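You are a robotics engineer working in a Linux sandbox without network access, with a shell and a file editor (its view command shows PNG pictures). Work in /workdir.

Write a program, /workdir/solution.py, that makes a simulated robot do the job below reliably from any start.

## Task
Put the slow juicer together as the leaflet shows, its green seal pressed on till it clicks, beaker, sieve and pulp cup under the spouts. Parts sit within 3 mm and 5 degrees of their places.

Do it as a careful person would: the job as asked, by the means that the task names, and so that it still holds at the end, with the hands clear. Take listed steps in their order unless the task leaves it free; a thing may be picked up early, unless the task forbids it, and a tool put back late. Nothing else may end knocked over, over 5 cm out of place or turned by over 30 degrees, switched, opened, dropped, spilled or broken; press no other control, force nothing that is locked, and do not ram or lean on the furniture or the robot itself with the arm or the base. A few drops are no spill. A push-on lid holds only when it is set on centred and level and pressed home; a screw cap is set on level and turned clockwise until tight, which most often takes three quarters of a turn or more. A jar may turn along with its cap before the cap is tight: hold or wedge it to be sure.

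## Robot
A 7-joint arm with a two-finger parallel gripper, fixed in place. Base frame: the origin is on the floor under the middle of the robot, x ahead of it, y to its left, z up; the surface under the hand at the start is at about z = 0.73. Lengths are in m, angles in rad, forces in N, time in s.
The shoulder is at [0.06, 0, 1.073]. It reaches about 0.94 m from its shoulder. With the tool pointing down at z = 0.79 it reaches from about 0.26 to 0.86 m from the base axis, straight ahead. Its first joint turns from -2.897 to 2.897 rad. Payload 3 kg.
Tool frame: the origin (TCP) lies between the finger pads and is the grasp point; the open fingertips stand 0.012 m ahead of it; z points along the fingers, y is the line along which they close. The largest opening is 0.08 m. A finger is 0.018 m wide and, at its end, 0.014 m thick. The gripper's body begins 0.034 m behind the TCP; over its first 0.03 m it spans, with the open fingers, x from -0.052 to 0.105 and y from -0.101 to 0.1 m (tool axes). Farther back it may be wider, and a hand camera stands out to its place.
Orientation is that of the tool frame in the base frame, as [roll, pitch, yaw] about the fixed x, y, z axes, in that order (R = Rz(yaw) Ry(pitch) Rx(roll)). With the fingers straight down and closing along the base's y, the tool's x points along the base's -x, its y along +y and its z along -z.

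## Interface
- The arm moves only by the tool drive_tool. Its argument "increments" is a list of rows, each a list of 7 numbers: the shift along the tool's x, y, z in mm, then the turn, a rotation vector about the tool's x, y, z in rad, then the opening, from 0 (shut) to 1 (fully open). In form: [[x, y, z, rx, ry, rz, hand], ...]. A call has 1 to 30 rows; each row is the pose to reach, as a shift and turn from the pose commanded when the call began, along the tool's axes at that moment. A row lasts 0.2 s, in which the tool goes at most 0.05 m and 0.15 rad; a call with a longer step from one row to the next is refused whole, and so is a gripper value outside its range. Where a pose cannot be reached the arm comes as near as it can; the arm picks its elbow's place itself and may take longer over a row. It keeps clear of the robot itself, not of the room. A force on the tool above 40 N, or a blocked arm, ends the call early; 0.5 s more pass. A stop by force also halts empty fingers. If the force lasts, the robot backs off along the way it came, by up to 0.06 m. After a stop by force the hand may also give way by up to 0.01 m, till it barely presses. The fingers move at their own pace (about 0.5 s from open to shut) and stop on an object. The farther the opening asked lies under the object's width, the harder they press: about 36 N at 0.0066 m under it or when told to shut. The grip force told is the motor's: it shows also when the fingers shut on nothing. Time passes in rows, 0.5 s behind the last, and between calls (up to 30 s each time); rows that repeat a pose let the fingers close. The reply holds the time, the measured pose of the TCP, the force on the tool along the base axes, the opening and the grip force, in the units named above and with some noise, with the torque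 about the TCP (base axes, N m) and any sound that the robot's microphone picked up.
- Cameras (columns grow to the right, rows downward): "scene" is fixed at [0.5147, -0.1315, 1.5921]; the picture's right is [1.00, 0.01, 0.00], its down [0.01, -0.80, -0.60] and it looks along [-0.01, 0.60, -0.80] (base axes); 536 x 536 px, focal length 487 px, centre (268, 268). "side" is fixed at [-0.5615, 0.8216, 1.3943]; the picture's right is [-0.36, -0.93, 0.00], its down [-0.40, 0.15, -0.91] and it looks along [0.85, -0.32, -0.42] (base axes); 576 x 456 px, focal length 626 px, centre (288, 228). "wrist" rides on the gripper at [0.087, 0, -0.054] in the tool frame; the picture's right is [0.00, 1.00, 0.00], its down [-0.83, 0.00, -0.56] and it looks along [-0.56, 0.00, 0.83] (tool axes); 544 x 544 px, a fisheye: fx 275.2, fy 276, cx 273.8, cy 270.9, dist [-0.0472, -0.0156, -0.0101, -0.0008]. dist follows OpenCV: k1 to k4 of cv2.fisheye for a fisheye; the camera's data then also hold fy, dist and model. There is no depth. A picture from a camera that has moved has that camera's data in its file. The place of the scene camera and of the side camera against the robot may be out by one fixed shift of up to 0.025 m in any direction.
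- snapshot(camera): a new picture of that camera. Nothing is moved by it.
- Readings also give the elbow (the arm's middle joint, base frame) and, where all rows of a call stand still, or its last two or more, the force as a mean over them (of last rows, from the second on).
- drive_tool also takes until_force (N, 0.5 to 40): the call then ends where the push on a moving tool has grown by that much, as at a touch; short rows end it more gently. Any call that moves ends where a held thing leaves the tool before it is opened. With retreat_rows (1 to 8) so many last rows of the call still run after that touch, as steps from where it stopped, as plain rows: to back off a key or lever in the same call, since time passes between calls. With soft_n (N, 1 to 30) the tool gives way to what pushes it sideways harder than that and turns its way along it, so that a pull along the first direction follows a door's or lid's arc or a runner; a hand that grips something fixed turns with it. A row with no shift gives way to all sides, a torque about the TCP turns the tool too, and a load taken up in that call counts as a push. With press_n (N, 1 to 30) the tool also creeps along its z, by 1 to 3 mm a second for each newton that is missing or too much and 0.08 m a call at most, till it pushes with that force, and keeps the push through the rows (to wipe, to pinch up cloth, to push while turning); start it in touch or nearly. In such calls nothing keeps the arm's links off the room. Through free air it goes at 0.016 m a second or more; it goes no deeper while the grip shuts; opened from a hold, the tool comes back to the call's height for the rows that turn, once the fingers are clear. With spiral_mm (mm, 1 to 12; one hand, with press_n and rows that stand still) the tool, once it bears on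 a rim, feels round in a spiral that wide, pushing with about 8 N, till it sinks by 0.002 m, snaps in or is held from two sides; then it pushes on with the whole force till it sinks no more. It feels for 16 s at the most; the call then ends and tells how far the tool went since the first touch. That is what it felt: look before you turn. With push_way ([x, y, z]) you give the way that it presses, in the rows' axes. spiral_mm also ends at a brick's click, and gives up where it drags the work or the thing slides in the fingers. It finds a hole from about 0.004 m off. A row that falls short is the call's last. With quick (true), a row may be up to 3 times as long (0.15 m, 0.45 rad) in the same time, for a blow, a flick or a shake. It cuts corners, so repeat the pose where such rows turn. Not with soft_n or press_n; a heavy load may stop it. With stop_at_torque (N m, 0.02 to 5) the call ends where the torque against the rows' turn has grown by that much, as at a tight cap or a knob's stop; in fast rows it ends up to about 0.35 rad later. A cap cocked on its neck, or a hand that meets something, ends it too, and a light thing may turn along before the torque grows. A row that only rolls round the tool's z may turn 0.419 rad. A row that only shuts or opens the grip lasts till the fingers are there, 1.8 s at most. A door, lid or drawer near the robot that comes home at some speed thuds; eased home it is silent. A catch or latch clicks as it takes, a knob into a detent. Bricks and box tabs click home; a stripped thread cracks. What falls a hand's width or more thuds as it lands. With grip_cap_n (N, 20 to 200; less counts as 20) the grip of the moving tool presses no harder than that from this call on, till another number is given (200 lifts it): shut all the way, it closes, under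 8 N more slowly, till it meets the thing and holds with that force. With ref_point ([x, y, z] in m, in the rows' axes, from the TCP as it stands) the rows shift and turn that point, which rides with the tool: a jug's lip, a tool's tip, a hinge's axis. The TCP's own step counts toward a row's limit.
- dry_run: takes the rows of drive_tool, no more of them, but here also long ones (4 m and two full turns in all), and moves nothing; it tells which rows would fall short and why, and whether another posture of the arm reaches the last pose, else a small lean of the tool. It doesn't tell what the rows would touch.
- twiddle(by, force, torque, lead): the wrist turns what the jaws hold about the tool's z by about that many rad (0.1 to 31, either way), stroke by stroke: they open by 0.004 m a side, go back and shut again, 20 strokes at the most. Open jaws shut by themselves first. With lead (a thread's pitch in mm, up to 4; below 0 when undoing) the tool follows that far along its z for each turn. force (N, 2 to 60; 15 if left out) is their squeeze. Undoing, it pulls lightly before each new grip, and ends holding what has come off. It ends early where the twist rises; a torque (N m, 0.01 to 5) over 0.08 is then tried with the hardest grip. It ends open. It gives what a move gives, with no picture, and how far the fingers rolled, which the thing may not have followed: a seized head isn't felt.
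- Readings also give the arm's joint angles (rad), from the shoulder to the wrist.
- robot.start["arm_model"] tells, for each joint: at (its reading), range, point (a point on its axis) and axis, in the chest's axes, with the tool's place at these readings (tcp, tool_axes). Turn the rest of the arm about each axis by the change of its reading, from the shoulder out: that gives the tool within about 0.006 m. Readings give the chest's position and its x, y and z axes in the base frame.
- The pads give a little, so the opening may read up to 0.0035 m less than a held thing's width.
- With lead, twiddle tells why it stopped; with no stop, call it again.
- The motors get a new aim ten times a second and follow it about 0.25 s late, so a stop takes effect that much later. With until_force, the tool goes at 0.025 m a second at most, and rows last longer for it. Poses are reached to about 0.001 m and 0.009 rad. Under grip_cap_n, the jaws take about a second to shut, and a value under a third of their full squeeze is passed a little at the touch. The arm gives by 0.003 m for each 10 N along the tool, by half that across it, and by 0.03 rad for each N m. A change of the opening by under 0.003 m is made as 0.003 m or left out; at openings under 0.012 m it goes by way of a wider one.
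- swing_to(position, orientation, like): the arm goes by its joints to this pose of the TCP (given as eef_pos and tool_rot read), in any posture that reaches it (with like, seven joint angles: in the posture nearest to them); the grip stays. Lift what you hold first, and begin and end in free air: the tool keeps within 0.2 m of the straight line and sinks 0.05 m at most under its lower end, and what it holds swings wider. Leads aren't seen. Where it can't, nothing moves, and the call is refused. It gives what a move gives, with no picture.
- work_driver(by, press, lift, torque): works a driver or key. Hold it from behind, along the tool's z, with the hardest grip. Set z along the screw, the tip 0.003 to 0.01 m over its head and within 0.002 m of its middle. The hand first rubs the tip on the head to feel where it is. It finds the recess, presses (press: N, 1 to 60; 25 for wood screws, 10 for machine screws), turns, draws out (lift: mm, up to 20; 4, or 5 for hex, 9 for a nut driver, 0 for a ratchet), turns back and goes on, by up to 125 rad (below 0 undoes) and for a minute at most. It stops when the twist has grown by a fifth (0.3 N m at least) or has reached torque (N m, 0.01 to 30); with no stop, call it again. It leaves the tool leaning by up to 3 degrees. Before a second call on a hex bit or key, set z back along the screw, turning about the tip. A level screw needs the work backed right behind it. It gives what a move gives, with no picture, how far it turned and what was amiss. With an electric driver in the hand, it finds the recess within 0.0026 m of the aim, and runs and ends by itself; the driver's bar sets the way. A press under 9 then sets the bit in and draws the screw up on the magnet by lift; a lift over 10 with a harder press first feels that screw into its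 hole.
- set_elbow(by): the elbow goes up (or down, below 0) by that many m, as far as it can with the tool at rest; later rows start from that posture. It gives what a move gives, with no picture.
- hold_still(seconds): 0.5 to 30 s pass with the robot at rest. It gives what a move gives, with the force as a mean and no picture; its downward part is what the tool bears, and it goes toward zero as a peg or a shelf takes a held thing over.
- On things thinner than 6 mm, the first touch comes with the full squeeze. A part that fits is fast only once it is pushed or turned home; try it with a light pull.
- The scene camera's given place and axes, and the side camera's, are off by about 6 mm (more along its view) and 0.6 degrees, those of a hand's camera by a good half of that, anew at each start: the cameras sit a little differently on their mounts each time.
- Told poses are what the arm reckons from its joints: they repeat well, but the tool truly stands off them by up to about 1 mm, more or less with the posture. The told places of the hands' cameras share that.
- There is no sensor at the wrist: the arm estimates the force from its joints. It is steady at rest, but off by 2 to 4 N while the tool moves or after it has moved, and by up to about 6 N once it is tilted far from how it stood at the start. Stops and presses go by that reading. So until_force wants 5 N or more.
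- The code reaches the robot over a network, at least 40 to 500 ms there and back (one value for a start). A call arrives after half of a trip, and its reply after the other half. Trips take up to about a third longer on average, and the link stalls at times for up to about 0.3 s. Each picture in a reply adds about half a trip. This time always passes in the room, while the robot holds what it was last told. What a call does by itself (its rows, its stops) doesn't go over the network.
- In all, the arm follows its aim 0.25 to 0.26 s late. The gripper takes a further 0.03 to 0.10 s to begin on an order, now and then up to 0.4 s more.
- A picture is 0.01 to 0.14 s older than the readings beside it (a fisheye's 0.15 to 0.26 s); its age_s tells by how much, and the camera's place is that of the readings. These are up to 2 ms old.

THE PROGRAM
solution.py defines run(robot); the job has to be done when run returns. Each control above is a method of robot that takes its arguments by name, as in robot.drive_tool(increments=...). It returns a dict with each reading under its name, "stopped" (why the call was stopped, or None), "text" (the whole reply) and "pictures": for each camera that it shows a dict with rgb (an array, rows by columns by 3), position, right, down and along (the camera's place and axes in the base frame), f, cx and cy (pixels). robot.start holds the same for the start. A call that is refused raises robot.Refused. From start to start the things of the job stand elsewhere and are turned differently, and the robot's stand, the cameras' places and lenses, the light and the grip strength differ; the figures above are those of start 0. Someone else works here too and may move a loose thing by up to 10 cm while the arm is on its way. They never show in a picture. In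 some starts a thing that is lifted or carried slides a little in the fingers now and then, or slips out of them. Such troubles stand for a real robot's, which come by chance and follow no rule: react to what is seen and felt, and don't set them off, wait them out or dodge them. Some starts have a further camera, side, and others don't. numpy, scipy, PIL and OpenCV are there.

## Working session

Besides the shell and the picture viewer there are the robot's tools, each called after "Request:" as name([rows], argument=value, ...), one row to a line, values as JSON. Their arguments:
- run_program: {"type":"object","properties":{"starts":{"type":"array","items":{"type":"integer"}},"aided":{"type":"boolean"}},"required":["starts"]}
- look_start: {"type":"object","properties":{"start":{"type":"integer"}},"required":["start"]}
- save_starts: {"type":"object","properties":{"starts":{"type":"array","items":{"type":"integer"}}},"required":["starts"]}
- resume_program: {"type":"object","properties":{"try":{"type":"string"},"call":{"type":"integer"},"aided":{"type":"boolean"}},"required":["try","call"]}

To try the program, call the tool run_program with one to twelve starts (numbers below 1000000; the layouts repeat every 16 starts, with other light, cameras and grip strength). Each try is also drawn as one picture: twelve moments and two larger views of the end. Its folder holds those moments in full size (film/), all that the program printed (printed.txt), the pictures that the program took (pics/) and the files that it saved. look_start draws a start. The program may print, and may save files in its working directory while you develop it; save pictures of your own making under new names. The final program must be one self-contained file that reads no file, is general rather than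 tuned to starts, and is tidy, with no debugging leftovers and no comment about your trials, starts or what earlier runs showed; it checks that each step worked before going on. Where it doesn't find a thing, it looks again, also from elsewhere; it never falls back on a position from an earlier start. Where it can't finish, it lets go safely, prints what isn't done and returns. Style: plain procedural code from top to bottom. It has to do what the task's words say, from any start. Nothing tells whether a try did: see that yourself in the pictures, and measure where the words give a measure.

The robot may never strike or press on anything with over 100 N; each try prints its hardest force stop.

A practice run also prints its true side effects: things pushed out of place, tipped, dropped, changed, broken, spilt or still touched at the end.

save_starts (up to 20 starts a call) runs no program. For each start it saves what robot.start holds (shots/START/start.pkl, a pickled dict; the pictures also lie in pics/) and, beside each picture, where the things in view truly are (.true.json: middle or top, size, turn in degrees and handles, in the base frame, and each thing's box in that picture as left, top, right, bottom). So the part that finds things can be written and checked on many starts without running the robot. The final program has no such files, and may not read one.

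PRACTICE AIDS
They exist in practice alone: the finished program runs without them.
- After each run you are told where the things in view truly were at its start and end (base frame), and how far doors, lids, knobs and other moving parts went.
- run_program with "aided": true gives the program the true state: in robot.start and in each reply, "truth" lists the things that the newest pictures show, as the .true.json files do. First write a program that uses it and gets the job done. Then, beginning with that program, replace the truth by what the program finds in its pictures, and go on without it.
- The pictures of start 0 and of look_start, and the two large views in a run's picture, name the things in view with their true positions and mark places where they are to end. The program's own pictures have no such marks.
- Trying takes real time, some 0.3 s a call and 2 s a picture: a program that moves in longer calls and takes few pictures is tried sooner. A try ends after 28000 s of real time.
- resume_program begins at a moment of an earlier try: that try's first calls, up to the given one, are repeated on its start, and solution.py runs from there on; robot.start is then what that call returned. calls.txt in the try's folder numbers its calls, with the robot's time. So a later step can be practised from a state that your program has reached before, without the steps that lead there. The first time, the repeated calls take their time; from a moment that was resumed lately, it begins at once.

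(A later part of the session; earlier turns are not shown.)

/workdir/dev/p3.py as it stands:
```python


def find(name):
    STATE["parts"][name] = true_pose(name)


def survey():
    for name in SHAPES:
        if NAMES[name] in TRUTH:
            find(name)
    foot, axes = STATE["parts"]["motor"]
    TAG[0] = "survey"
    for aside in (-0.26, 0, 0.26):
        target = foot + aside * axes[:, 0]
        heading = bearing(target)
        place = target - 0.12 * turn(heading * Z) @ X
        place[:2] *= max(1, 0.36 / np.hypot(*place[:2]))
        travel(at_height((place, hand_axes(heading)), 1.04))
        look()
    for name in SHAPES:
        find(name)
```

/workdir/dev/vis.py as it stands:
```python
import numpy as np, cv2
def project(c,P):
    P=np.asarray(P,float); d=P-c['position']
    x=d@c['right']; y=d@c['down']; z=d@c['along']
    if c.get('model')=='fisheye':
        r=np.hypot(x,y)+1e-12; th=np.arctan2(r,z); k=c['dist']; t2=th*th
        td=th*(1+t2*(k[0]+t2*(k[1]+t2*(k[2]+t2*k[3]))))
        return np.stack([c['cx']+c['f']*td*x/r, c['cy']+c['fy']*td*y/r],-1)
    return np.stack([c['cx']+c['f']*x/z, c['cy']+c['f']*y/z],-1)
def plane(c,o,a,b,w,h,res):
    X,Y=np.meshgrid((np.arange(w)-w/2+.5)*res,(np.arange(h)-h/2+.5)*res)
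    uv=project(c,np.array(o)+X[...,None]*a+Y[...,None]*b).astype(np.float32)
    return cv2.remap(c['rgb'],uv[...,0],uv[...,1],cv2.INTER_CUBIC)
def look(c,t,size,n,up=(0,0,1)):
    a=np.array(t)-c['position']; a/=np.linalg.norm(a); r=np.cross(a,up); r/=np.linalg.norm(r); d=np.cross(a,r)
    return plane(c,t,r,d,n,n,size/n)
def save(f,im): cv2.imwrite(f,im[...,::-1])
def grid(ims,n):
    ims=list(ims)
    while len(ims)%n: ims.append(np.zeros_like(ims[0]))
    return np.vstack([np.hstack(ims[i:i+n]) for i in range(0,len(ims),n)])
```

```bash
cd /workdir; ls; ls runs | tail -30; cat mk.sh; wc -l dev/*.py
```

```text
dev
mk.sh
pics
runs
shots
solution.py
start0
002_start13
003_start14
004_start14
005_start14
006_start13
007_start13
008_start13
009_start13
010_start13
011_start13
012_start13
013_start13
014_start13
015_start13
016_start13
017_start13
018_start13
019_start13
020_start13
021_start13
022_start13
023_start13
024_start13
025_start13
026_start13
#!/bin/bash
# mk.sh [state.pkl] : development build
cd /workdir
cat dev/p1.py dev/dbg.py dev/p2.py dev/p3.py dev/p4.py > solution.py
if [ -n "$1" ]; then python3 -c "print('BLOB =',repr(open('$1','rb').read()))" >> solution.py; fi
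cat dev/e.py >> solution.py
python3 -c "import solution"
   88 dev/base.py
   29 dev/dbg.py
   29 dev/e.py
   13 dev/e1.py
   57 dev/meas.py
  312 dev/p1.py
  220 dev/p2.py
   21 dev/p3.py
  155 dev/p4.py
   18 dev/tk.py
   21 dev/vis.py
  963 total
```

```bash
cd /workdir; cat dev/p1.py
```

```text
import cv2
import numpy as np
from scipy.spatial.transform import Rotation

MM = 0.001
X, Y, Z = np.eye(3)
DOWN = np.diag([-1.0, 1.0, -1.0])
SHOULDER = np.array([0.06, 0.0, 1.073])
WIDEST = 0.08
TABLE = 0.73
TRAY_FLOOR, TRAY_RIM = 0.004, 0.012
ROOM_BEHIND = 0.32
STATE = {"mount": np.zeros(6), "parts": {}, "held": None, "clicks": 0}

# ---------------------------------------------------------------- the parts
# Millimetres, origin in the middle of the foot, z up, y toward the juicer's back.
#   body:  opaque profile (radius, height), counter-clockwise
#   rings: further visible circles (radius, height, x, y)
#   tubes: clear cylinders (radius, bottom, top, x, y)
#   boxes: opaque blocks (bearing in degrees, near, far, left, right, bottom, top)
SEAT = {"beaker": (-82.7, -57.9, 8.0), "cup": (82.7, -57.9, 8.0)}
SHAPES = {
    "motor": dict(
        body=[(0, 8), (55, 8), (55, 127.3), (54.3, 128), (46, 128), (46, 122), (0, 122)],
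        rings=[(r, z, x, y) for x, y, _ in SEAT.values() for r, z in ((40.6, 11.3), (37.4, 10.5))],
        boxes=[(90, 57, 71, -7.5, 7.5, 130, 165)]),
    "beaker": dict(rings=[(36, 82, 0, 0), (33.5, 82, 0, 0)], tubes=[(36, 5, 78, 0, 0)]),
    "cup": dict(body=[(0, 0), (35, 0), (36, 1), (36, 81.3), (35.3, 82), (33.5, 82), (33.5, 3), (0, 3)]),
    "sieve": dict(body=[(0, 0), (25, 0), (30, 16), (37, 16), (37, 25.4), (36.4, 26), (31, 26), (28, 23), (28, 16), (23, 2), (0, 2)],
                  rings=[(28, 17, 0, 0)]),
    "bowl": dict(rings=[(56, 75, 0, 0), (53, 75, 0, 0), (53, 10, 0, 0), (11, 22, 0, 0), (6.3, 22, 0, 0)],
                 boxes=[(90, 56, 70, 9.5, 12, 8, 80), (90, 56, 70, -12, -9.5, 8, 80), (-35, 56, 88, -13, 13, 8, 32)]),
    "stopper": dict(body=[(0, 0), (5, 0), (6, 1.5), (6, 9), (9, 9), (9, 20.8), (7.8, 22), (0, 22)]),
    "seal": dict(body=[(11.5, 0), (17, 0), (17, 8.6), (16.6, 9), (11.5, 9)]),
    "frame": dict(body=[(46, 46), (50.5, 46), (50.5, 56), (46, 56)], base=[(46, 0), (50.5, 0), (50.5, 8), (46, 8)]),
    "strainer": dict(body=[(30.6, 0), (33, 0), (41.5, 57.5), (52, 57.5), (52, 61.5), (39.5, 61.5), (39.5, 57.5)]),
    "auger": dict(body=[(0, 0), (28, 0), (29, 2), (29, 8), (20, 42), (10, 61), (10, 74), (9, 75), (0, 75)]),
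    "lid": dict(rings=[(60, 6, 0, 0), (21, 95, 0, -15), (18.5, 95, 0, -15)], tubes=[(21, 35, 92, 0, -15)],
                boxes=[(90, 60, 71, -7.5, 7.5, 3, 10)]),
    "pusher": dict(body=[(0, 0), (15.5, 0), (17, 1.5), (17, 66), (22, 66), (22, 76.3), (20.3, 78), (0, 78)]),
}

SHAPES["motor"]["bulk"] = [(56, 129, 0, 0), (11, 166, 0, 64), (7, 157, 0, 0), (45, 12, -83, -58), (45, 12, 83, -58)]
SHAPES["beaker"]["bulk"] = [(36, 82, 0, 0)]
SHAPES["cup"]["bulk"] = [(36, 82, 0, 0)]
SHAPES["sieve"]["bulk"] = [(37, 26, 0, 0)]
SHAPES["bowl"]["bulk"] = [(56, 75, 0, 0), (14, 80, 0, 63), (20, 33, 61, -43), (16, 35, -64, -45)]
SHAPES["stopper"]["bulk"] = [(9, 22, 0, 0)]
SHAPES["seal"]["bulk"] = [(17, 9, 0, 0)]
SHAPES["frame"]["bulk"] = [(52, 56, 0, 0)]
SHAPES["strainer"]["bulk"] = [(52, 62, 0, 0)]
SHAPES["auger"]["bulk"] = [(30, 45, 0, 0), (15, 75, 0, 0)]
SHAPES["lid"]["bulk"] = [(60, 30, 0, 0), (21, 95, 0, -15), (10, 10, 0, 65)]
SHAPES["pusher"]["bulk"] = [(22, 78, 0, 0)]


# ---------------------------------------------------------------- geometry
def turn(vector):
    return Rotation.from_rotvec(vector).as_matrix()


def turn_between(a, b):
    """Rotation vector, in base axes, that takes orientation a to orientation b."""
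    return Rotation.from_matrix(b @ a.T).as_rotvec()


def unit(v):
    return v / np.maximum(np.linalg.norm(v, axis=-1, keepdims=True), 1e-12)


# ---------------------------------------------------------------- cameras
def make_view(picture, tool=None, opening=0.0):
    axes = Rotation.from_matrix(np.column_stack([picture[k] for k in ("right", "down", "along")])).as_matrix()
    image = cv2.GaussianBlur(np.asarray(picture["rgb"], np.float32), (0, 0), 0.8)
    return dict(picture, told=(np.array(picture["position"], float), axes), image=image, tool=tool, opening=opening)


def camera(view):
    """Place and axes of a view's camera, with the measured error of the wrist mount taken out."""
    place, axes = view["told"]
    if view["tool"] is None:
        return place, axes
    return place + axes @ STATE["mount"][:3], axes @ turn(STATE["mount"][3:])


def project(view, points):
    place, axes = camera(view)
    x, y, z = np.moveaxis((points - place) @ axes, -1, 0)
    off = np.hypot(x, y) + 1e-12
    if "dist" in view:
        angle = np.minimum(np.arctan2(off, z), 1.3)
        k1, k2, k3, k4 = view["dist"]
        sq = angle * angle
        scale = angle * (1 + sq * (k1 + sq * (k2 + sq * (k3 + sq * k4)))) / off
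    else:
        scale = 1 / np.maximum(z, 1e-3)
    return np.stack([view["cx"] + view["f"] * scale * x, view["cy"] + view.get("fy", view["f"]) * scale * y], -1)


def sample(image, pixels):
    flat = pixels.reshape(len(pixels), -1, 2).astype(np.float32)
    values = cv2.remap(image, flat[..., 0], flat[..., 1], cv2.INTER_CUBIC, borderMode=cv2.BORDER_REPLICATE)
    return values.reshape(pixels.shape[:-1] + image.shape[2:])


def behind_box(eye, points, low, high):
    """Which points an axis-parallel box hides from the eye."""
    ray = points - eye
    ray = np.where(np.abs(ray) < 1e-9, 1e-9, ray)
    a, b = (np.array(low) - eye) / ray, (np.array(high) - eye) / ray
    enter, leave = np.minimum(a, b).max(-1), np.maximum(a, b).min(-1)
    return (enter < leave) & (enter < 1) & (leave > 0)


def in_sight(view, points):
    """Which points lie inside the picture and are not hidden by the hand."""
    pixels = project(view, points)
    rows, cols = view["image"].shape[:2]
    seen = (pixels > 4).all(-1) & (pixels < (cols - 5, rows - 5)).all(-1)
    if view["tool"] is None:
        return seen
    seen &= np.hypot(pixels[..., 0] - view["cx"], pixels[..., 1] - view["cy"]) < 0.47 * cols
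    place, axes = view["tool"]
    eye, local = (camera(view)[0] - place) @ axes / MM, (points - place) @ axes / MM
    seen &= ~behind_box(eye, local, (-30, -105, -100), (26, 105, -33))
    pad = view["opening"] / MM / 2
    for side in (1, -1):
        for inner, outer, back, front in ((0.5, 15, -9, 13), (8, 22, -18, -8), (12, 28, -35, -17)):
            y = sorted((side * (pad + inner), side * (pad + outer)))
            seen &= ~behind_box(eye, local, (-10.5, y[0], back), (10.5, y[1], front))
    return seen


# ---------------------------------------------------------------- outlines
def ring_points(radius, height, x=0.0, y=0.0):
    angle = np.linspace(0, 2 * np.pi, int(24 + 1.5 * radius), endpoint=False)
    out = np.column_stack([np.cos(angle), np.sin(angle), 0 * angle])
    return radius * out + (x, y, height), np.cross(Z, out), out


def limb_points(eye, start, end):
    """Points and tangents of the two lines where a cone's side turns away from the eye."""
    (r0, z0), (r1, z1) = start, end
    if abs(z1 - z0) < 4:
        return []
    cosine = (r0 + (r1 - r0) * (eye[2] - z0) / (z1 - z0)) / max(np.hypot(*eye[:2]), 1e-6)
    if abs(cosine) > 0.98:
        return []
    lines = []
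    for side in (1, -1):
        angle = np.arctan2(eye[1], eye[0]) + side * np.arccos(cosine)
        out = np.array([np.cos(angle), np.sin(angle), 0])
        lines.append(line_points(r0 * out + z0 * Z, r1 * out + z1 * Z))
    return lines


def line_points(start, end):
    count = int(2 + np.linalg.norm(end - start) / 3)
    share = (np.arange(count)[:, None] + 0.5) / count
    return start + share * (end - start), np.tile(unit(end - start), (count, 1))


def profile_outline(profile, eye):
    lines = []
    for k, (radius, height) in enumerate(profile):
        before, after = profile[k - 1], profile[(k + 1) % len(profile)]
        if radius == 0:
            continue
        points, tangents, out = ring_points(radius, height)
        sight = np.column_stack([((eye - points) * out).sum(1), eye[2] - points[:, 2]])
        facing = [sight @ (z1 - z0, r0 - r1) > 0 for (r0, z0), (r1, z1) in ((before, profile[k]), (profile[k], after))]
        edge = facing[0] != facing[1]
        lines += [(points[edge], tangents[edge])] + limb_points(eye, profile[k], after)
    return lines


def box_frame(box):
    bearing, near, far, left, right, bottom, top = box
    return turn(np.radians(bearing) * Z), np.array([near, left, bottom], float), np.array([far, right, top], float)


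def box_outline(box, eye):
    axes, low, high = box_frame(box)
    local = eye @ axes
    facing = np.array([local < low, local > high])
    lines = []
    for along in range(3):
        a, b = (along + 1) % 3, (along + 2) % 3
        for i in (0, 1):
            for j in (0, 1):
                if facing[i, a] != facing[j, b] and high[along] - low[along] > 4:
                    start = low.copy()
                    start[a], start[b] = (low, high)[i][a], (low, high)[j][b]
                    end = start.copy()
                    end[along] = high[along]
                    lines.append(line_points(axes @ start, axes @ end))
    return lines


def solid_mask(shape):
    """The inside of a shape's profiles, in quarter millimetres of radius and height."""
    if "mask" not in shape:
        mask = np.zeros((720, 280), np.uint8)
        for key in ("body", "base"):
            if key in shape:
                cv2.fillPoly(mask, [np.round(np.array(shape[key]) * 4).astype(np.int32) + (0, 8)], 1)
        shape["mask"] = cv2.erode(mask, np.ones((5, 5), np.uint8))
    return shape["mask"]


def hidden_by(shape, eye, points):
    """Which points (in the shape's frame, mm) its opaque pieces hide from the eye."""
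    hidden = np.zeros(len(points), bool)
    if "body" in shape:
        mask = solid_mask(shape)
        steps = points[:, None] + unit(eye - points)[:, None] * np.arange(1.0, 150, 1.5)[:, None]
        radius = np.minimum(np.hypot(steps[..., 0], steps[..., 1]) * 4, mask.shape[1] - 1).astype(int)
        height = np.clip(steps[..., 2] * 4 + 8, 0, mask.shape[0] - 1).astype(int)
        hidden |= mask[height, radius].any(1)
    for box in shape.get("boxes", ()):
        axes, low, high = box_frame(box)
        hidden |= behind_box(eye @ axes, points @ axes, low + 0.4, high - 0.4)
    return hidden


def outline(shape, pose, view, others=()):
    """Points and tangents, in the base frame, of the edges that a part shows in a view."""
    place, axes = pose
    eye = (camera(view)[0] - place) @ axes / MM
    lines = [ring_points(*ring)[:2] for ring in shape.get("rings", ())]
    for key in ("body", "base"):
        lines += profile_outline(shape.get(key, ()), eye)
    for radius, bottom, top, x, y in shape.get("tubes", ()):
        lines += [(p + (x, y, 0), t) for p, t in limb_points(eye - (x, y, 0), (radius, bottom), (radius, top))]
    for box in shape.get("boxes", ()):
        lines += box_outline(box, eye)
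    points, tangents = (np.vstack(column) for column in zip(*lines))
    keep = ~hidden_by(shape, eye, points)
    points, tangents = place + points * MM @ axes.T, tangents @ axes.T
    for other, (place, axes) in others:
        keep &= ~hidden_by(other, (camera(view)[0] - place) @ axes / MM, (points - place) @ axes / MM)
    keep &= in_sight(view, points)
    return points[keep], tangents[keep]


def normals_in(view, points, tangents):
    pixels = project(view, points)
    along = unit(project(view, points + 0.1 * MM * tangents) - pixels)
    return pixels, np.stack([along[..., 1], -along[..., 0]], -1)


def contrast(view, pixels, normals):
    """Colour step across an edge, with dark places given a fair say."""
    a, b = sample(view["image"], pixels + 0.6 * normals), sample(view["image"], pixels - 0.6 * normals)
    return np.linalg.norm(a - b, axis=-1) * np.sqrt(120 / (np.abs(a + b).mean(-1) / 2 + 20))


def nearest_edges(view, points, tangents, reach):
    """Distance (px) from each outline point to its edge in the picture, the edge's weight, and px per metre."""
    pixels, normals = normals_in(view, points, tangents)
    steps = np.arange(-reach - 0.5, reach + 0.6, 0.5)
    strength = contrast(view, pixels[:, None] + steps[:, None] * normals[:, None], normals[:, None])
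    left, mid, right = strength[:, :-2], strength[:, 1:-1], strength[:, 2:]
    merit = np.where((mid >= left) & (mid >= right), np.minimum(mid, 40), 0) * np.exp(-(steps[1:-1] / reach) ** 2)
    row, best = np.arange(len(points)), merit.argmax(1)
    left, mid, right = left[row, best], mid[row, best], right[row, best]
    offset = steps[1:-1][best] + 0.25 * (left - right) / np.minimum(left - 2 * mid + right, -1e-6)
    weight = np.where(merit[row, best] > 0, mid ** 2 / (mid ** 2 + 64), 0)
    slope = np.column_stack([((project(view, points + 1e-5 * e) - pixels) * normals).sum(1) for e in (X, Y, Z)]) / 1e-5
    return np.where(weight > 0, offset, 0), weight, slope


def robust_step(jacobian, offset, weight, scale, sigma, gone):
    """Gauss-Newton step that ignores stray edges and keeps within sigma of the first guess."""
    step, stiffness = np.zeros(len(sigma)), np.diag(1 / sigma ** 2)
    for _ in range(6):
        w = 0.25 * weight / (1 + ((offset - jacobian @ step) / scale) ** 2) ** 2
        step = np.linalg.solve(jacobian.T * w @ jacobian + stiffness, jacobian.T * w @ offset - stiffness @ gone)
    return step


def fit_pose(shape, views, pose, sigma, reaches=(4, 3, 2, 2), pivot=None, frame=np.eye(3), others=(), mount_sigma=None):
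    """Fit a part's outline to the pictures; sigma bounds shift and turn along the frame's axes.
    With mount_sigma the wrist camera's mount is fitted too. Gives the pose and the share of the outline found."""
    place, axes = pose
    pivot = place if pivot is None else pivot
    sigma = np.maximum(np.r_[sigma, [] if mount_sigma is None else mount_sigma], 1e-7)
    gone, support = np.zeros(len(sigma)), 0.0
    for reach in reaches:
        rows = []
        for view in views:
            points, tangents = outline(shape, (place, axes), view, others)
            if len(points) == 0:
                continue
            offset, weight, slope = nearest_edges(view, points, tangents, reach)
            eye, eye_axes = camera(view)
            columns = [slope @ frame, np.cross(points - pivot, slope) @ frame]
            if mount_sigma is not None:
                columns += [-slope @ eye_axes, -np.cross(points - eye, slope) @ eye_axes]
            rows.append((np.hstack(columns), offset, weight))
        if sum(len(row[1]) for row in rows) < 15:
            return pose, 0.0
        jacobian, offset, weight = (np.concatenate(column) for column in zip(*rows))
        step = robust_step(jacobian, offset, weight, 0.5 * reach, sigma, gone)
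        gone += step
        spin = turn(frame @ step[3:6])
        place, axes = pivot + spin @ (place - pivot) + frame @ step[:3], spin @ axes
        pivot = pivot + frame @ step[:3]
        if mount_sigma is not None:
            STATE["mount"] = STATE["mount"] + step[6:]
        support = np.mean(weight * (np.abs(offset - jacobian @ step) < 0.9))
    return (place, axes), support
```

```bash
cd /workdir; cat dev/p2.py dev/dbg.py dev/p3.py
```

```text
# ---------------------------------------------------------------- moving the arm
class Setback(Exception):
    """A step went otherwise than planned."""


def hand_axes(heading, lean=0.0):
    """Fingers down and the camera facing the heading; lean tips the fingers that way."""
    return turn(heading * Z) @ turn(-lean * Y) @ DOWN


def bearing(v):
    return np.arctan2(v[1], v[0])


def wrap(angle):
    return (angle + np.pi) % (2 * np.pi) - np.pi


def tipping(a, b):
    """Shortest rotation vector that takes direction a to direction b."""
    axis = np.cross(a, b)
    return unit(axis) * np.arctan2(np.linalg.norm(axis), a @ b)


def wrist_roll(tool):
    """How far the hand is rolled from the middle of the wrist's range."""
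    place, axes = tool
    level = turn(tipping(axes[:, 2], -Z)) @ axes
    return wrap(bearing(-level[:, 0]) - bearing(place) - np.pi / 4)


def as_numbers(tool):
    """Place, tilt and heading of a pose, so that a blend of two never passes the wrist's stop."""
    return np.r_[tool[0], tipping(-Z, tool[1][:, 2]), wrist_roll(tool) + bearing(tool[0]) + np.pi / 4]


def read(reply):
    STATE["tool"] = np.array(reply["eef_pos"], float), Rotation.from_euler("xyz", reply["tool_rot"]).as_matrix()
    STATE["width"] = reply["grip_width"]
    STATE["reply"] = reply
    if reply.get("heard"): print("      heard", reply["heard"], reply["time"])  # DEV
    if any(sound in str(reply.get("heard")) for sound in ("snap", "click")):
        STATE["clicks"] += 1
    return reply


def send(poses, **options):
    """One call of drive_tool; gives the reason if it ended early."""
    place, axes = STATE["tool"]
    rows = [[*((p - place) @ axes / MM), *(turn_between(axes, a) @ axes), STATE["opening"] / WIDEST] for p, a in poses]
    reply = read(STATE["robot"].drive_tool(increments=np.array(rows).tolist(), **options))
    if reply["stopped"]: print("      stop", reply["time"], reply["stopped"][8:60], reply["eef_pos"], reply["contact_force"])  # DEV
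    if reply["stopped"] and "left the tool" in reply["stopped"]:
        STATE["held"] = None
        raise Setback("it slipped from the fingers")
    return reply["stopped"]


def drive(way, step=0.04, rest=1, **options):
    """Drive through the poses of a way; gives the reason if the robot stopped early."""
    rows, start = [], as_numbers(STATE["tool"])
    for end in map(as_numbers, way):
        count = int(max(np.linalg.norm((end - start)[:3]) / step, np.linalg.norm((end - start)[3:]) / 0.1)) + 1
        rows += list(np.linspace(start, end, count + 1)[1:])
        start = end
    poses = [(row[:3], turn(row[3:6]) @ hand_axes(row[6])) for row in rows + rows[-1:] * rest]
    for first in range(0, len(poses), 25):
        batch = poses[first:first + 25]
        stopped = send(batch, **options)
        if stopped:
            return stopped
        if np.linalg.norm(STATE["tool"][0] - batch[-1][0]) > 0.008: print("SHORT", STATE["tool"][0], batch[-1][0])  # DEV
        if "out of reach" in STATE["reply"]["text"] and np.linalg.norm(STATE["tool"][0] - batch[-1][0]) > 0.008:
            raise Setback("the arm fell short")
    return None


def move(*way):
    """Go slowly through poses near other things."""
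    if drive(way, step=0.005, rest=2, until_force=12):
        raise Setback("the hand met something")


def settle(tool, point=np.zeros(3), within=0.3 * MM):
    """Bring a point that rides with the tool finely to where a pose has it.
    The joints stick in tiny moves, so each correction backs off and comes in anew."""
    goal, back = tool[0] + tool[1] @ point, 4 * MM * Z + 1.5 * MM * unit(np.cross(Z, tool[0]))
    for _ in range(8):
        move(shifted(tool, back), tool)
        place, axes = STATE["tool"]
        error = goal - place - axes @ point

        if np.linalg.norm(error * (1, 1, 0.4)) < within:
            return
        tool = place + error, axes


def shifted(pose, shift):
    return pose[0] + shift, pose[1]


def at_height(pose, height):
    return shifted(pose, (height - pose[0][2]) * Z)


def feel(shift, force=6, step=2 * MM):
    """Go by a shift until something pushes back; tells whether it did."""
    return bool(drive([shifted(STATE["tool"], shift)], step=step, rest=0, until_force=force))


def set_jaws(opening, force=200):
    STATE["opening"] = min(opening, WIDEST)
    send([STATE["tool"]] * 5, grip_cap_n=force)


def look():
    """A picture of the wrist camera, taken at rest."""
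    send([STATE["tool"]] * 2)
    reply = STATE["robot"].snapshot(camera="wrist")
    keep(reply)  # DEV
    return make_view(reply["pictures"]["wrist"], STATE["tool"], STATE["width"])


# ---------------------------------------------------------------- room for the hand
def block_points(low, high):
    ranges = [np.linspace(a, b, int(2 + (b - a) / gap)) for a, b, gap in zip(low, high, (12, 12, 40))]
    return np.stack(np.meshgrid(*ranges), -1).reshape(-1, 3) * MM


HAND = np.vstack([block_points((-30, -101, -110), (30, 101, -34)), block_points((-52, -45, -110), (-30, 45, -50)),
                  block_points((30, -40, -110), (105, 40, -53))])
FINGER = np.vstack([block_points((-9, 1, -8), (9, 15, 12)), block_points((-10, 12, -30), (10, 27, -22))])


def columns(skip=()):
    """Upright cylinders (x, y, radius, top) that enclose the parts standing about."""
    found = []
    for name, (place, axes) in STATE["parts"].items():
        for radius, top, x, y in SHAPES[name]["bulk"] if name not in skip else ():
            middle = place + axes @ (x, y, 0) * MM
            if axes[2, 2] > 0.9:
                found.append((*middle[:2], radius * MM, place[2] + top * MM))
            else:
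                for p in np.linspace(middle, middle + axes[:, 2] * top * MM, 4):
                    found.append((*p[:2], radius * MM, p[2] + radius * MM))
    return np.array(found).reshape(-1, 4)


def gap_to(cylinders, points):
    aside = np.linalg.norm(points[:, None, :2] - cylinders[:, :2], axis=-1) - cylinders[:, 2]
    return np.maximum(aside, points[:, None, 2] - cylinders[:, 3]).min(initial=1.0)


def clearance(tool, opening, cylinders):
    """Least gap between the hand and the parts, the table and the counter behind the juicer."""
    place, axes = tool
    finger = FINGER + opening / 2 * Y
    body, fingers = place + HAND @ axes.T, place + np.vstack([finger, finger * (1, -1, 1)]) @ axes.T
    gaps = [gap_to(cylinders, np.vstack([body, fingers])), body[:, 2].min() - TABLE - TRAY_RIM]
    if "motor" in STATE["parts"]:
        foot, (_, back, _) = STATE["parts"]["motor"][0], STATE["parts"]["motor"][1].T
        gaps.append(ROOM_BEHIND - ((body - foot) @ back).max())
    return min(gaps)


def strain(tool):
    """Zero for a pose that suits the arm; above one where it is out of range."""
    place, axes = tool
    out = place - SHOULDER
    wrist = out - 0.21 * axes[:, 2] - 0.088 * unit(out - (out @ axes[:, 2]) * axes[:, 2])
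    return max(0.0, (np.linalg.norm(wrist) - 0.69) / 0.024, (0.33 - np.hypot(*place[:2])) / 0.06,
               (abs(wrist_roll(tool)) - 2.2) / 0.55)


def tool_cost(tool, opening, cylinders):
    """What speaks against a pose of the hand: little room, a strained arm, a lean."""
    effort = strain(tool)
    if effort > 1:
        return np.inf
    gap = clearance(tool, opening, cylinders)
    if gap < 2 * MM:
        return np.inf
    return 2 * effort ** 2 + 3 * max(0.0, 1 - gap / 0.02) ** 2 + 3 * np.linalg.norm(tipping(-Z, tool[1][:, 2]))


def cheapest(options):
    """The best of (cost, choice) pairs."""
    cost, choice = min(options, key=lambda option: option[0])
    if np.isinf(cost):
        raise Setback("there is no room for the hand")
    return choice


def safe_height(a, b):
    """Height at which the hand and what it holds pass over all that stands between two places."""
    cylinders, hang = columns(), 0.03
    if STATE["held"]:
        hang = max(hang, STATE["grip"][0][2] + 0.015)
    line = np.linspace(a[:2], b[:2], 30)
    near = np.linalg.norm(line[:, None] - cylinders[:, :2], axis=-1).min(0) < cylinders[:, 2] + 0.13
    return cylinders[near, 3].max(initial=TABLE + 0.10) + hang + 0.015


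def within_reach(tool):
    """The pose, drawn toward the robot as far as needed."""
    while strain(tool) > 0.8 and np.hypot(*tool[0][:2]) > 0.7:
        tool = shifted(tool, -0.005 * unit(tool[0] * (1, 1, 0)))
    return tool


def travel(tool):
    """Go up, across and down to a pose."""
    now = STATE["tool"]
    height = safe_height(now[0], tool[0])
    way = [at_height(now, max(height, now[0][2])), at_height(tool, max(height, tool[0][2]))]
    if drive([within_reach(pose) for pose in way], rest=0):
        raise Setback("the hand met something")
    move(tool)


import pickle, os
np.set_printoptions(precision=4, suppress=True, linewidth=200)
NAMES={'motor':'juicer motor','beaker':'juice beaker','cup':'pulp cup','sieve':'froth sieve','bowl':'juicer bowl','stopper':'spout stopper','seal':'green seal','frame':'wiper frame','strainer':'juicer strainer','auger':'auger','lid':'chute lid','pusher':'fruit pusher'}
OFFS={'motor':14.2,'bowl':-4.1,'lid':-5.5}
PICS=[]; SEEN=[]; TRUTH={}; TAG=['']
def keep(reply):
    c=dict(reply['pictures']['wrist']); c.update(tool=STATE['tool'],width=STATE['width'],name=TAG[0],truth=reply.get('truth'),mount=STATE['mount'].copy(),parts=dict(STATE['parts']),held=STATE['held'],grip=STATE.get('grip'))
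    PICS.append(c); note_truth(reply)
    if reply.get('heard'): print('      heard in snapshot',reply['heard'])
def note_truth(reply):
    SEEN[:]=[t['name'] for t in reply.get('truth') or []]
    for t in reply.get('truth') or []: TRUTH[t['name']]=t
def true_pose(n):
    t=TRUTH[NAMES[n]]; R=turn(np.radians(t['yaw'])*Z)
    return np.array([*t['centre'][:2],t['foot_top_z'][0]])+R@Y*OFFS.get(n,0)*MM,R
def show(*names):
    for n in names:
        t=TRUTH.get(NAMES[n]) if NAMES[n] in SEEN else None; print('      truth',n,t and (t['centre'],t['yaw'],t['tilt'],t['foot_top_z']))
def st(label=''):
    r=STATE['reply']; print('  ',label,'t',r['time'],'p',r['eef_pos'],'F',r['contact_force'],'w',r['grip_width'],r['grip_force'])
def pp(pose): return f"{pose[0]*1000} tilt {np.degrees(tipping(Z,pose[1][:,2])[:2]).round(1)} yaw {np.degrees(bearing(pose[1][:,0])):.1f}"
def dump(): pickle.dump(PICS,open('pics.pkl','wb'))
def mark(label):
    print('MARK',label,STATE['reply']['time'])
    pickle.dump(({k:v for k,v in STATE.items() if k not in('robot','reply')},TRUTH),open(f'state_{label}.pkl','wb'))
def restore(robot,blob):
    s,t=pickle.loads(blob); STATE.update(s); TRUTH.update(t); STATE['robot']=robot


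def find(name):
    STATE["parts"][name] = true_pose(name)


def survey():
    for name in SHAPES:
        if NAMES[name] in TRUTH:
            find(name)
    foot, axes = STATE["parts"]["motor"]
    TAG[0] = "survey"
    for aside in (-0.26, 0, 0.26):
        target = foot + aside * axes[:, 0]
        heading = bearing(target)
        place = target - 0.12 * turn(heading * Z) @ X
        place[:2] *= max(1, 0.36 / np.hypot(*place[:2]))
        travel(at_height((place, hand_axes(heading)), 1.04))
        look()
    for name in SHAPES:
        find(name)
```

```bash
cd /workdir; cat dev/p4.py dev/e.py dev/tk.py
```

```text
# ---------------------------------------------------------------- measuring
def compose(outer, inner):
    return outer[0] + outer[1] @ inner[0], outer[1] @ inner[1]


def inverse(pose):
    return -pose[0] @ pose[1], pose[1].T


def view_pose(target, heading, lean, distance):
    axes = hand_axes(heading, lean)
    return target - distance * axes[:, 2], axes


def neighbours(name):
    """The parts that may hide a given one."""
    near = [(SHAPES[other], pose) for other, pose in STATE["parts"].items()
            if other != name and np.linalg.norm(pose[0] - STATE["parts"][name][0]) < 0.2]
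    if STATE["held"]:
        near.append((SHAPES[STATE["held"]], compose(STATE["tool"], STATE["grip"])))
    return near


def calibrate():
    """Measure the motor and the wrist camera's mount together, from views all round."""
    foot, axes = STATE["parts"]["motor"]
    views, cylinders = [], columns()
    TAG[0] = "calibrate"  # DEV
    for roll, lean, distance in ((-80, 0, 0.08), (-30, -25, 0.14), (0, 0, 0.08), (45, 20, 0.15), (90, 0, 0.08), (120, -25, 0.14), (170, 0, 0.08)):
        tool = view_pose(foot + 0.125 * Z, bearing(foot) + np.radians(roll), np.radians(lean), distance)
        if np.isfinite(tool_cost(tool, WIDEST, cylinders)):
            travel(tool)
            views.append(look())
    pose, support = fit_pose(SHAPES["motor"], views, (foot, axes), (0.01, 0.01, 0.0003, 0, 0, 0.1), (12, 9, 6, 4, 3, 2, 2, 2),
                             mount_sigma=(0.005, 0.005, 0.005, 0.01, 0.01, 0.01))
    print("   motor", pp(pose), support, len(views), STATE["mount"] * 1000)  # DEV
    STATE["parts"]["motor"] = pose


def refit(name, views, sigma, reaches=(8, 5, 3, 2, 2)):
    pose, support = fit_pose(SHAPES[name], views, STATE["parts"][name], sigma, reaches, others=neighbours(name))
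    STATE["parts"][name] = pose
    print("   fit", name, pp(pose), round(support, 2))  # DEV
    return support


def measure_grip(view):
    """Where the held part really sits in the fingers."""
    name, tool = STATE["held"], STATE["tool"]
    sigma = (0.002, 0.0005, 0.002, 0.02, 0.06, 0.02 if "boxes" in SHAPES[name] else 0)
    pose, support = fit_pose(SHAPES[name], [view], compose(tool, STATE["grip"]), sigma, (6, 4, 3, 2, 2), tool[0], tool[1])
    STATE["grip"] = compose(inverse(tool), pose)
    print("   grip", name, STATE["grip"][0] * 1000, np.degrees(tipping(-Z, STATE["grip"][1][:, 2])), round(support, 2))  # DEV
    return support


# ---------------------------------------------------------------- taking and placing
# spot: where the TCP goes, in the part's frame; jaws: opening on the way in, opening asked, width held (mm)
GRIPS = {
    "beaker": dict(spot=(0, 0, 78), jaws=(80, 0, 71)),
    "cup": dict(spot=(0, 0, 78), jaws=(80, 0, 71)),
    "sieve": dict(spot=(0, 0, 25), jaws=(80, 0, 73)),
    "bowl": dict(spot=(54.5, 0, 66), jaws=(30, 0, 3)),
    "stopper": dict(spot=(0, 0, 23), jaws=(36, 0, 17)),
    "seal": dict(spot=(0, 0, 18.5), jaws=(46, 32, 32)),
    "frame": dict(spot=(0, 0, 59), jaws=(46, 80, 63)),
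    "strainer": dict(spot=(0, 0, 65), jaws=(34, 80, 50)),
    "auger": dict(spot=(0, 0, 74), jaws=(40, 0, 19)),
    "lid": dict(spot=(0, -15, 86), jaws=(64, 0, 41)),
    "pusher": dict(spot=(0, 0, 78), jaws=(64, 0, 43)),
}
INSIDE = ("motor", "bowl", "seal", "frame", "strainer", "auger")
HEADINGS = np.radians(np.arange(0, 360, 10))


def grip_pose(name, heading, lean):
    return compose(STATE["parts"][name], (np.array(GRIPS[name]["spot"]) * MM, hand_axes(heading, lean)))


def choose_grip(name):
    cylinders, opening = columns(skip=[name]), max(GRIPS[name]["jaws"][0], GRIPS[name]["jaws"][2]) * MM
    headings = np.radians([90, 270]) if name == "bowl" else HEADINGS
    back = bearing(STATE["parts"]["motor"][1][:, 1]) - bearing(STATE["parts"][name][1][:, 0])
    return cheapest([(tool_cost(grip_pose(name, heading, lean), opening, cylinders) + 0.1 * abs(wrap(heading - back)), (heading, lean))
                     for heading in headings for lean in np.radians([0, -10, 10, -20, 20])])


def take(name):
    TAG[0] = "take " + name  # DEV
    way_in, asked, width = np.array(GRIPS[name]["jaws"]) * MM
    heading, lean = choose_grip(name)
    STATE["opening"] = WIDEST
    travel(shifted(grip_pose(name, heading, lean), 0.05 * Z))
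    views = [look()]
    STATE["opening"] = way_in
    refit(name, views, (0.005, 0.005, 0.0003, 0, 0, 0.1 if "boxes" in SHAPES[name] else 0))
    tool = grip_pose(name, heading, lean)
    settle(shifted(tool, 0.025 * Z), within=0.5 * MM)
    move(tool)
    set_jaws(asked, 30)
    st("gripped " + name)  # DEV
    STATE["held"], STATE["grip"] = name, compose(inverse(STATE["tool"]), STATE["parts"].pop(name))
    move(shifted(STATE["tool"], 0.03 * Z))


def tool_for(target):
    return compose(target, inverse(STATE["grip"]))


def spun(pose, angle):
    return pose[0], pose[1] @ turn(angle * Z)


def choose_spin(name, target, host):
    cylinders, opening = columns(skip=INSIDE if name in INSIDE[2:] else ()), STATE["width"] + 0.008
    back = bearing(STATE["parts"]["motor"][1][:, 1])
    tools = {spin: tool_for(spun(target, spin)) for spin in ([0] if "boxes" in SHAPES[name] else HEADINGS)}
    return cheapest([(tool_cost(tool, opening, cylinders) + 0.1 * abs(wrap(as_numbers(tool)[6] - back)), spin) for spin, tool in tools.items()])


def home(name):
    host, offset = HOMES[name]
    return compose(STATE["parts"][host], (np.array(offset) * MM, np.eye(3)))


HOMES = {"beaker": ("motor", SEAT["beaker"]), "cup": ("motor", SEAT["cup"]), "sieve": ("beaker", (0, 0, 66)), "bowl": ("motor", (0, 0, 122)),
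         "stopper": ("bowl", (-66, -46, 25)), "seal": ("bowl", (0, 0, 10)), "frame": ("bowl", (0, 0, 10)), "strainer": ("bowl", (0, 0, 10)),
         "auger": ("bowl", (0, 0, 10)), "lid": ("bowl", (0, 0, 75)), "pusher": ("lid", (0, -15, 29))}
ENTRY = {"beaker": 5, "cup": 5, "sieve": 18, "bowl": 37, "stopper": 10, "seal": 25, "frame": 66, "strainer": 66, "auger": 66, "lid": 8, "pusher": 67}


def put(name):
    TAG[0] = "put " + name  # DEV
    host = HOMES[name][0]
    spin = choose_spin(name, home(name), host)
    travel(shifted(tool_for(spun(home(name), spin)), (ENTRY[name] + 15) * MM * Z))
    measure_grip(look())
    tool = tool_for(spun(home(name), spin))
    settle(shifted(tool, (ENTRY[name] + 4) * MM * Z))
    feel(-(ENTRY[name] + 8) * MM * Z, 6, 4 * MM)
    st(f"down {name}: high by {(STATE['tool'][0] - tool[0])[2] * 1000:.1f}")  # DEV
    STATE["parts"][name] = compose(STATE["tool"], STATE["grip"])
    set_jaws(GRIPS[name]["jaws"][0] * MM)
    STATE["held"] = None
    move(shifted(STATE["tool"], 0.04 * Z))
    look(); show(name)  # DEV


def begin(robot):
    STATE["robot"] = robot
    read(robot.start)
    STATE["opening"] = min(STATE["width"], WIDEST)
    note_truth(robot.start)  # DEV


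def see_seal(v):
    B=STATE['parts']['bowl']; show('seal'); fits=[]
    for tilt,z,n in ((0,12,1),(10,17,6),(25,18,8)):
        for a in np.arange(n)*2*np.pi/n:
            start=(B[0]+z*MM*Z,turn(np.radians(tilt)*np.array([np.cos(a),np.sin(a),0])))
            fits.append(fit_pose(SHAPES['seal'],[v],start,(.001,.001,.003,.15,.15,0),(4,3,2,2)))
    pose,s=max(fits,key=lambda f:f[1])
    print('   seal',((pose[0]-B[0])*1000).round(1),'tilt',np.degrees(np.arccos(pose[1][2,2])).round(1),'high',np.degrees(bearing(-pose[1][:,2])).round(),round(s,2)); return pose
def run(robot):
    try:
        restore(robot,BLOB); begin(robot); TAG[0]='cocked'; STATE['opening']=0; B=STATE['parts']['bowl']; high=STATE['high']
        peek=STATE['tool']; axes=hand_axes(high-np.pi/2)
        pt=STATE['grip'][0]; d=turn(high*Z)@X
        h=lambda: ((STATE['tool'][0]+STATE['tool'][1]@pt-B[0])@axes*1000*(1,1,-1)).round(1)
        goal=B[0]-.012*d+.036*Z
        move((goal-axes@pt+.05*Z,axes)); settle((goal-axes@pt,axes),pt,.6*MM)
        feel(-.02*Z,6); st('touch at %s'%h()); T=STATE['tool']
        for i in range(12):
            now=STATE['tool']
            r=send([(np.r_[(T[0]+d*DRAG*(i+1))[:2],now[0][2]-.0015],T[1])]*3)
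            F=STATE['reply']['contact_force']; print(h(),F)
            if r or STATE['clicks'] or F[2]>25: break
        send([shifted(STATE['tool'],.012*Z)]*3)
        move(at_height(STATE['tool'],peek[0][2]),peek); see_seal(look())
    finally:
        dump()
DRAG=.0004
import sys,pickle; sys.path.insert(0,'/workdir/dev')
exec(''.join(open(f'/workdir/dev/{f}.py').read() for f in ('p1','dbg','p2','p3','p4')))
import vis
np.set_printoptions(precision=2,suppress=True,linewidth=200)
U=np.array([1,-1,0])/2**.5; V=np.array([1,1,0])/2**.5
def load(run): return pickle.load(open(f'/workdir/runs/{run}/pics.pkl','rb'))
def mv(c): return make_view(c,c['tool'],c.get('width',0.08))
def crop(v,t,size,n,draw=(),up=None):
    eye=camera(v)[0]; a=unit(t-eye); r=unit(np.cross(a,up if up is not None else Z if abs(a[2])<.995 else V)); d=np.cross(a,r)
    g=(np.arange(n)-n/2+.5)*size/n; P=t+g[None,:,None]*r+g[:,None,None]*d
    im=sample(np.ascontiguousarray(v['rgb']),project(v,P)).copy()
    for it in draw:
        p=outline(it[0],it[1],v)[0] if isinstance(it,tuple) else it
        q=eye+(p-eye)*(((t-eye)@a)/((p-eye)@a))[:,None]-t
        for x,y in zip(q@r,q@d): cv2.circle(im,(int(round((x/size*n+n/2-.5)*16)),int(round((y/size*n+n/2-.5)*16))),14,(255,0,255),-1,cv2.LINE_AA,4)
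    return im
def label(im,s): cv2.putText(im,s,(4,14),0,.45,(0,0,0),3); cv2.putText(im,s,(4,14),0,.45,(255,255,0),1); return im
def sheet(ims,n): vis.save('/tmp/a.png',vis.grid(ims,n))
```

Request:
resume_program(try="026_start13", call=159, aided=true)

```text
start 13: the program ran to its end; ended at 273 s after 20 calls; force stops 2, the hardest at 76 N; side effects: sj auger is still touched; picture: runs/027_start13/film.png
truly, at the start (base frame, m): juicer motor middle [0.427, 0.357, 0.812], turned -45.0 degrees; juicer bowl middle [0.147, 0.486, 0.774], turned -45.0 degrees; wiper frame middle [0.207, 0.606, 0.762], turned -45.0 degrees; juicer strainer middle [0.322, 0.54, 0.765], turned -45.0 degrees; auger middle [0.581, 0.021, 0.771], turned -45.0 degrees; chute lid middle [0.5, 0.123, 0.781], turned -45.0 degrees; fruit pusher middle [0.713, 0.153, 0.773], turned -172.0 degrees; spout stopper middle [0.181, 0.346, 0.745], turned 173.0 degrees; juice beaker middle [0.568, 0.224, 0.775], turned -45.0 degrees; pulp cup middle [0.646, 0.093, 0.775], turned -147.0 degrees; froth sieve middle [0.67, 0.27, 0.747], turned 41.0 degrees; green seal middle [0.346, 0.717, 0.734], turned 33.0 degrees; left draining tray middle [0.224, 0.532, 0.736], turned -45.0 degrees; right draining tray middle [0.603, 0.153, 0.736], turned -45.0 degrees; juicer leaflet middle [0.761, 0.651, 1.033], turned -46.0 degrees
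truly, at the end (base frame, m): juicer motor middle [0.427, 0.357, 0.812], turned -45.0 degrees; juicer bowl middle [0.44, 0.369, 0.892], turned -45.0 degrees; wiper frame middle [0.207, 0.606, 0.762], turned -45.0 degrees; juicer strainer middle [0.322, 0.54, 0.765], turned -45.0 degrees; auger middle [0.412, 0.363, 0.98], turned 95.0 degrees; chute lid middle [0.5, 0.123, 0.781], turned -45.0 degrees; fruit pusher middle [0.713, 0.153, 0.773], turned -172.0 degrees; spout stopper middle [0.181, 0.346, 0.745], turned 173.0 degrees; juice beaker middle [0.338, 0.385, 0.779], turned -65.0 degrees; pulp cup middle [0.456, 0.268, 0.779], turned -91.0 degrees; froth sieve middle [0.339, 0.385, 0.817], turned 21.0 degrees; green seal middle [0.437, 0.367, 0.868], turned 35.0 degrees; left draining tray middle [0.224, 0.532, 0.736], turned -45.0 degrees; right draining tray middle [0.603, 0.153, 0.736], turned -45.0 degrees; juicer leaflet middle [0.761, 0.651, 1.033], turned -46.0 degrees
truly, parts that move: coffee mill drawer slides from 0 (shut) to 70 (open) mm: -0 at the start, -0 to -0 on the way, -0 at the end
      stop 249.7 in row 5: the force on the tool changed by as much a [0.437, 0.3776, 0.9588] [1.9, -1.0, -0.5]
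   touch at [  0.6 -11.6  32.6] t 249.7 p [0.437, 0.3776, 0.9588] F [1.9, -1.0, -0.5] w 0.0195 30.7
[  0.6 -11.2  32.3] [1.7, -1.6, 1.8]
[  0.7 -10.2  31.5] [1.8, -2.7, 3.4]
[ 0.5 -9.7 29.6] [2.0, -2.2, 2.2]
[ -0.4 -11.7  26.2] [-0.6, -1.8, -0.1]
[  0.6 -10.1  24.9] [1.0, 0.1, -1.3]
[ 0.9 -8.9 23.1] [2.7, -2.1, -1.6]
[ 1.  -9.  21.6] [0.9, -0.9, -2.3]
[ 0.3 -8.4 20.6] [0.7, 0.7, -1.6]
[ 0.8 -8.3 20. ] [2.5, -0.8, 0.8]
[ 0.2 -8.  20. ] [2.4, -1.7, 4.2]
[ 1.  -7.8 19.8] [1.9, -0.2, 5.8]
[ 0.9 -7.7 19.8] [0.8, -0.4, 10.4]
      truth seal ([0.437, 0.367, 0.868], 35.0, 0, [0.864, 0.873])
   seal [ 0.2  0.8 12.9] tilt 4.7 high -14.0 0.86
```

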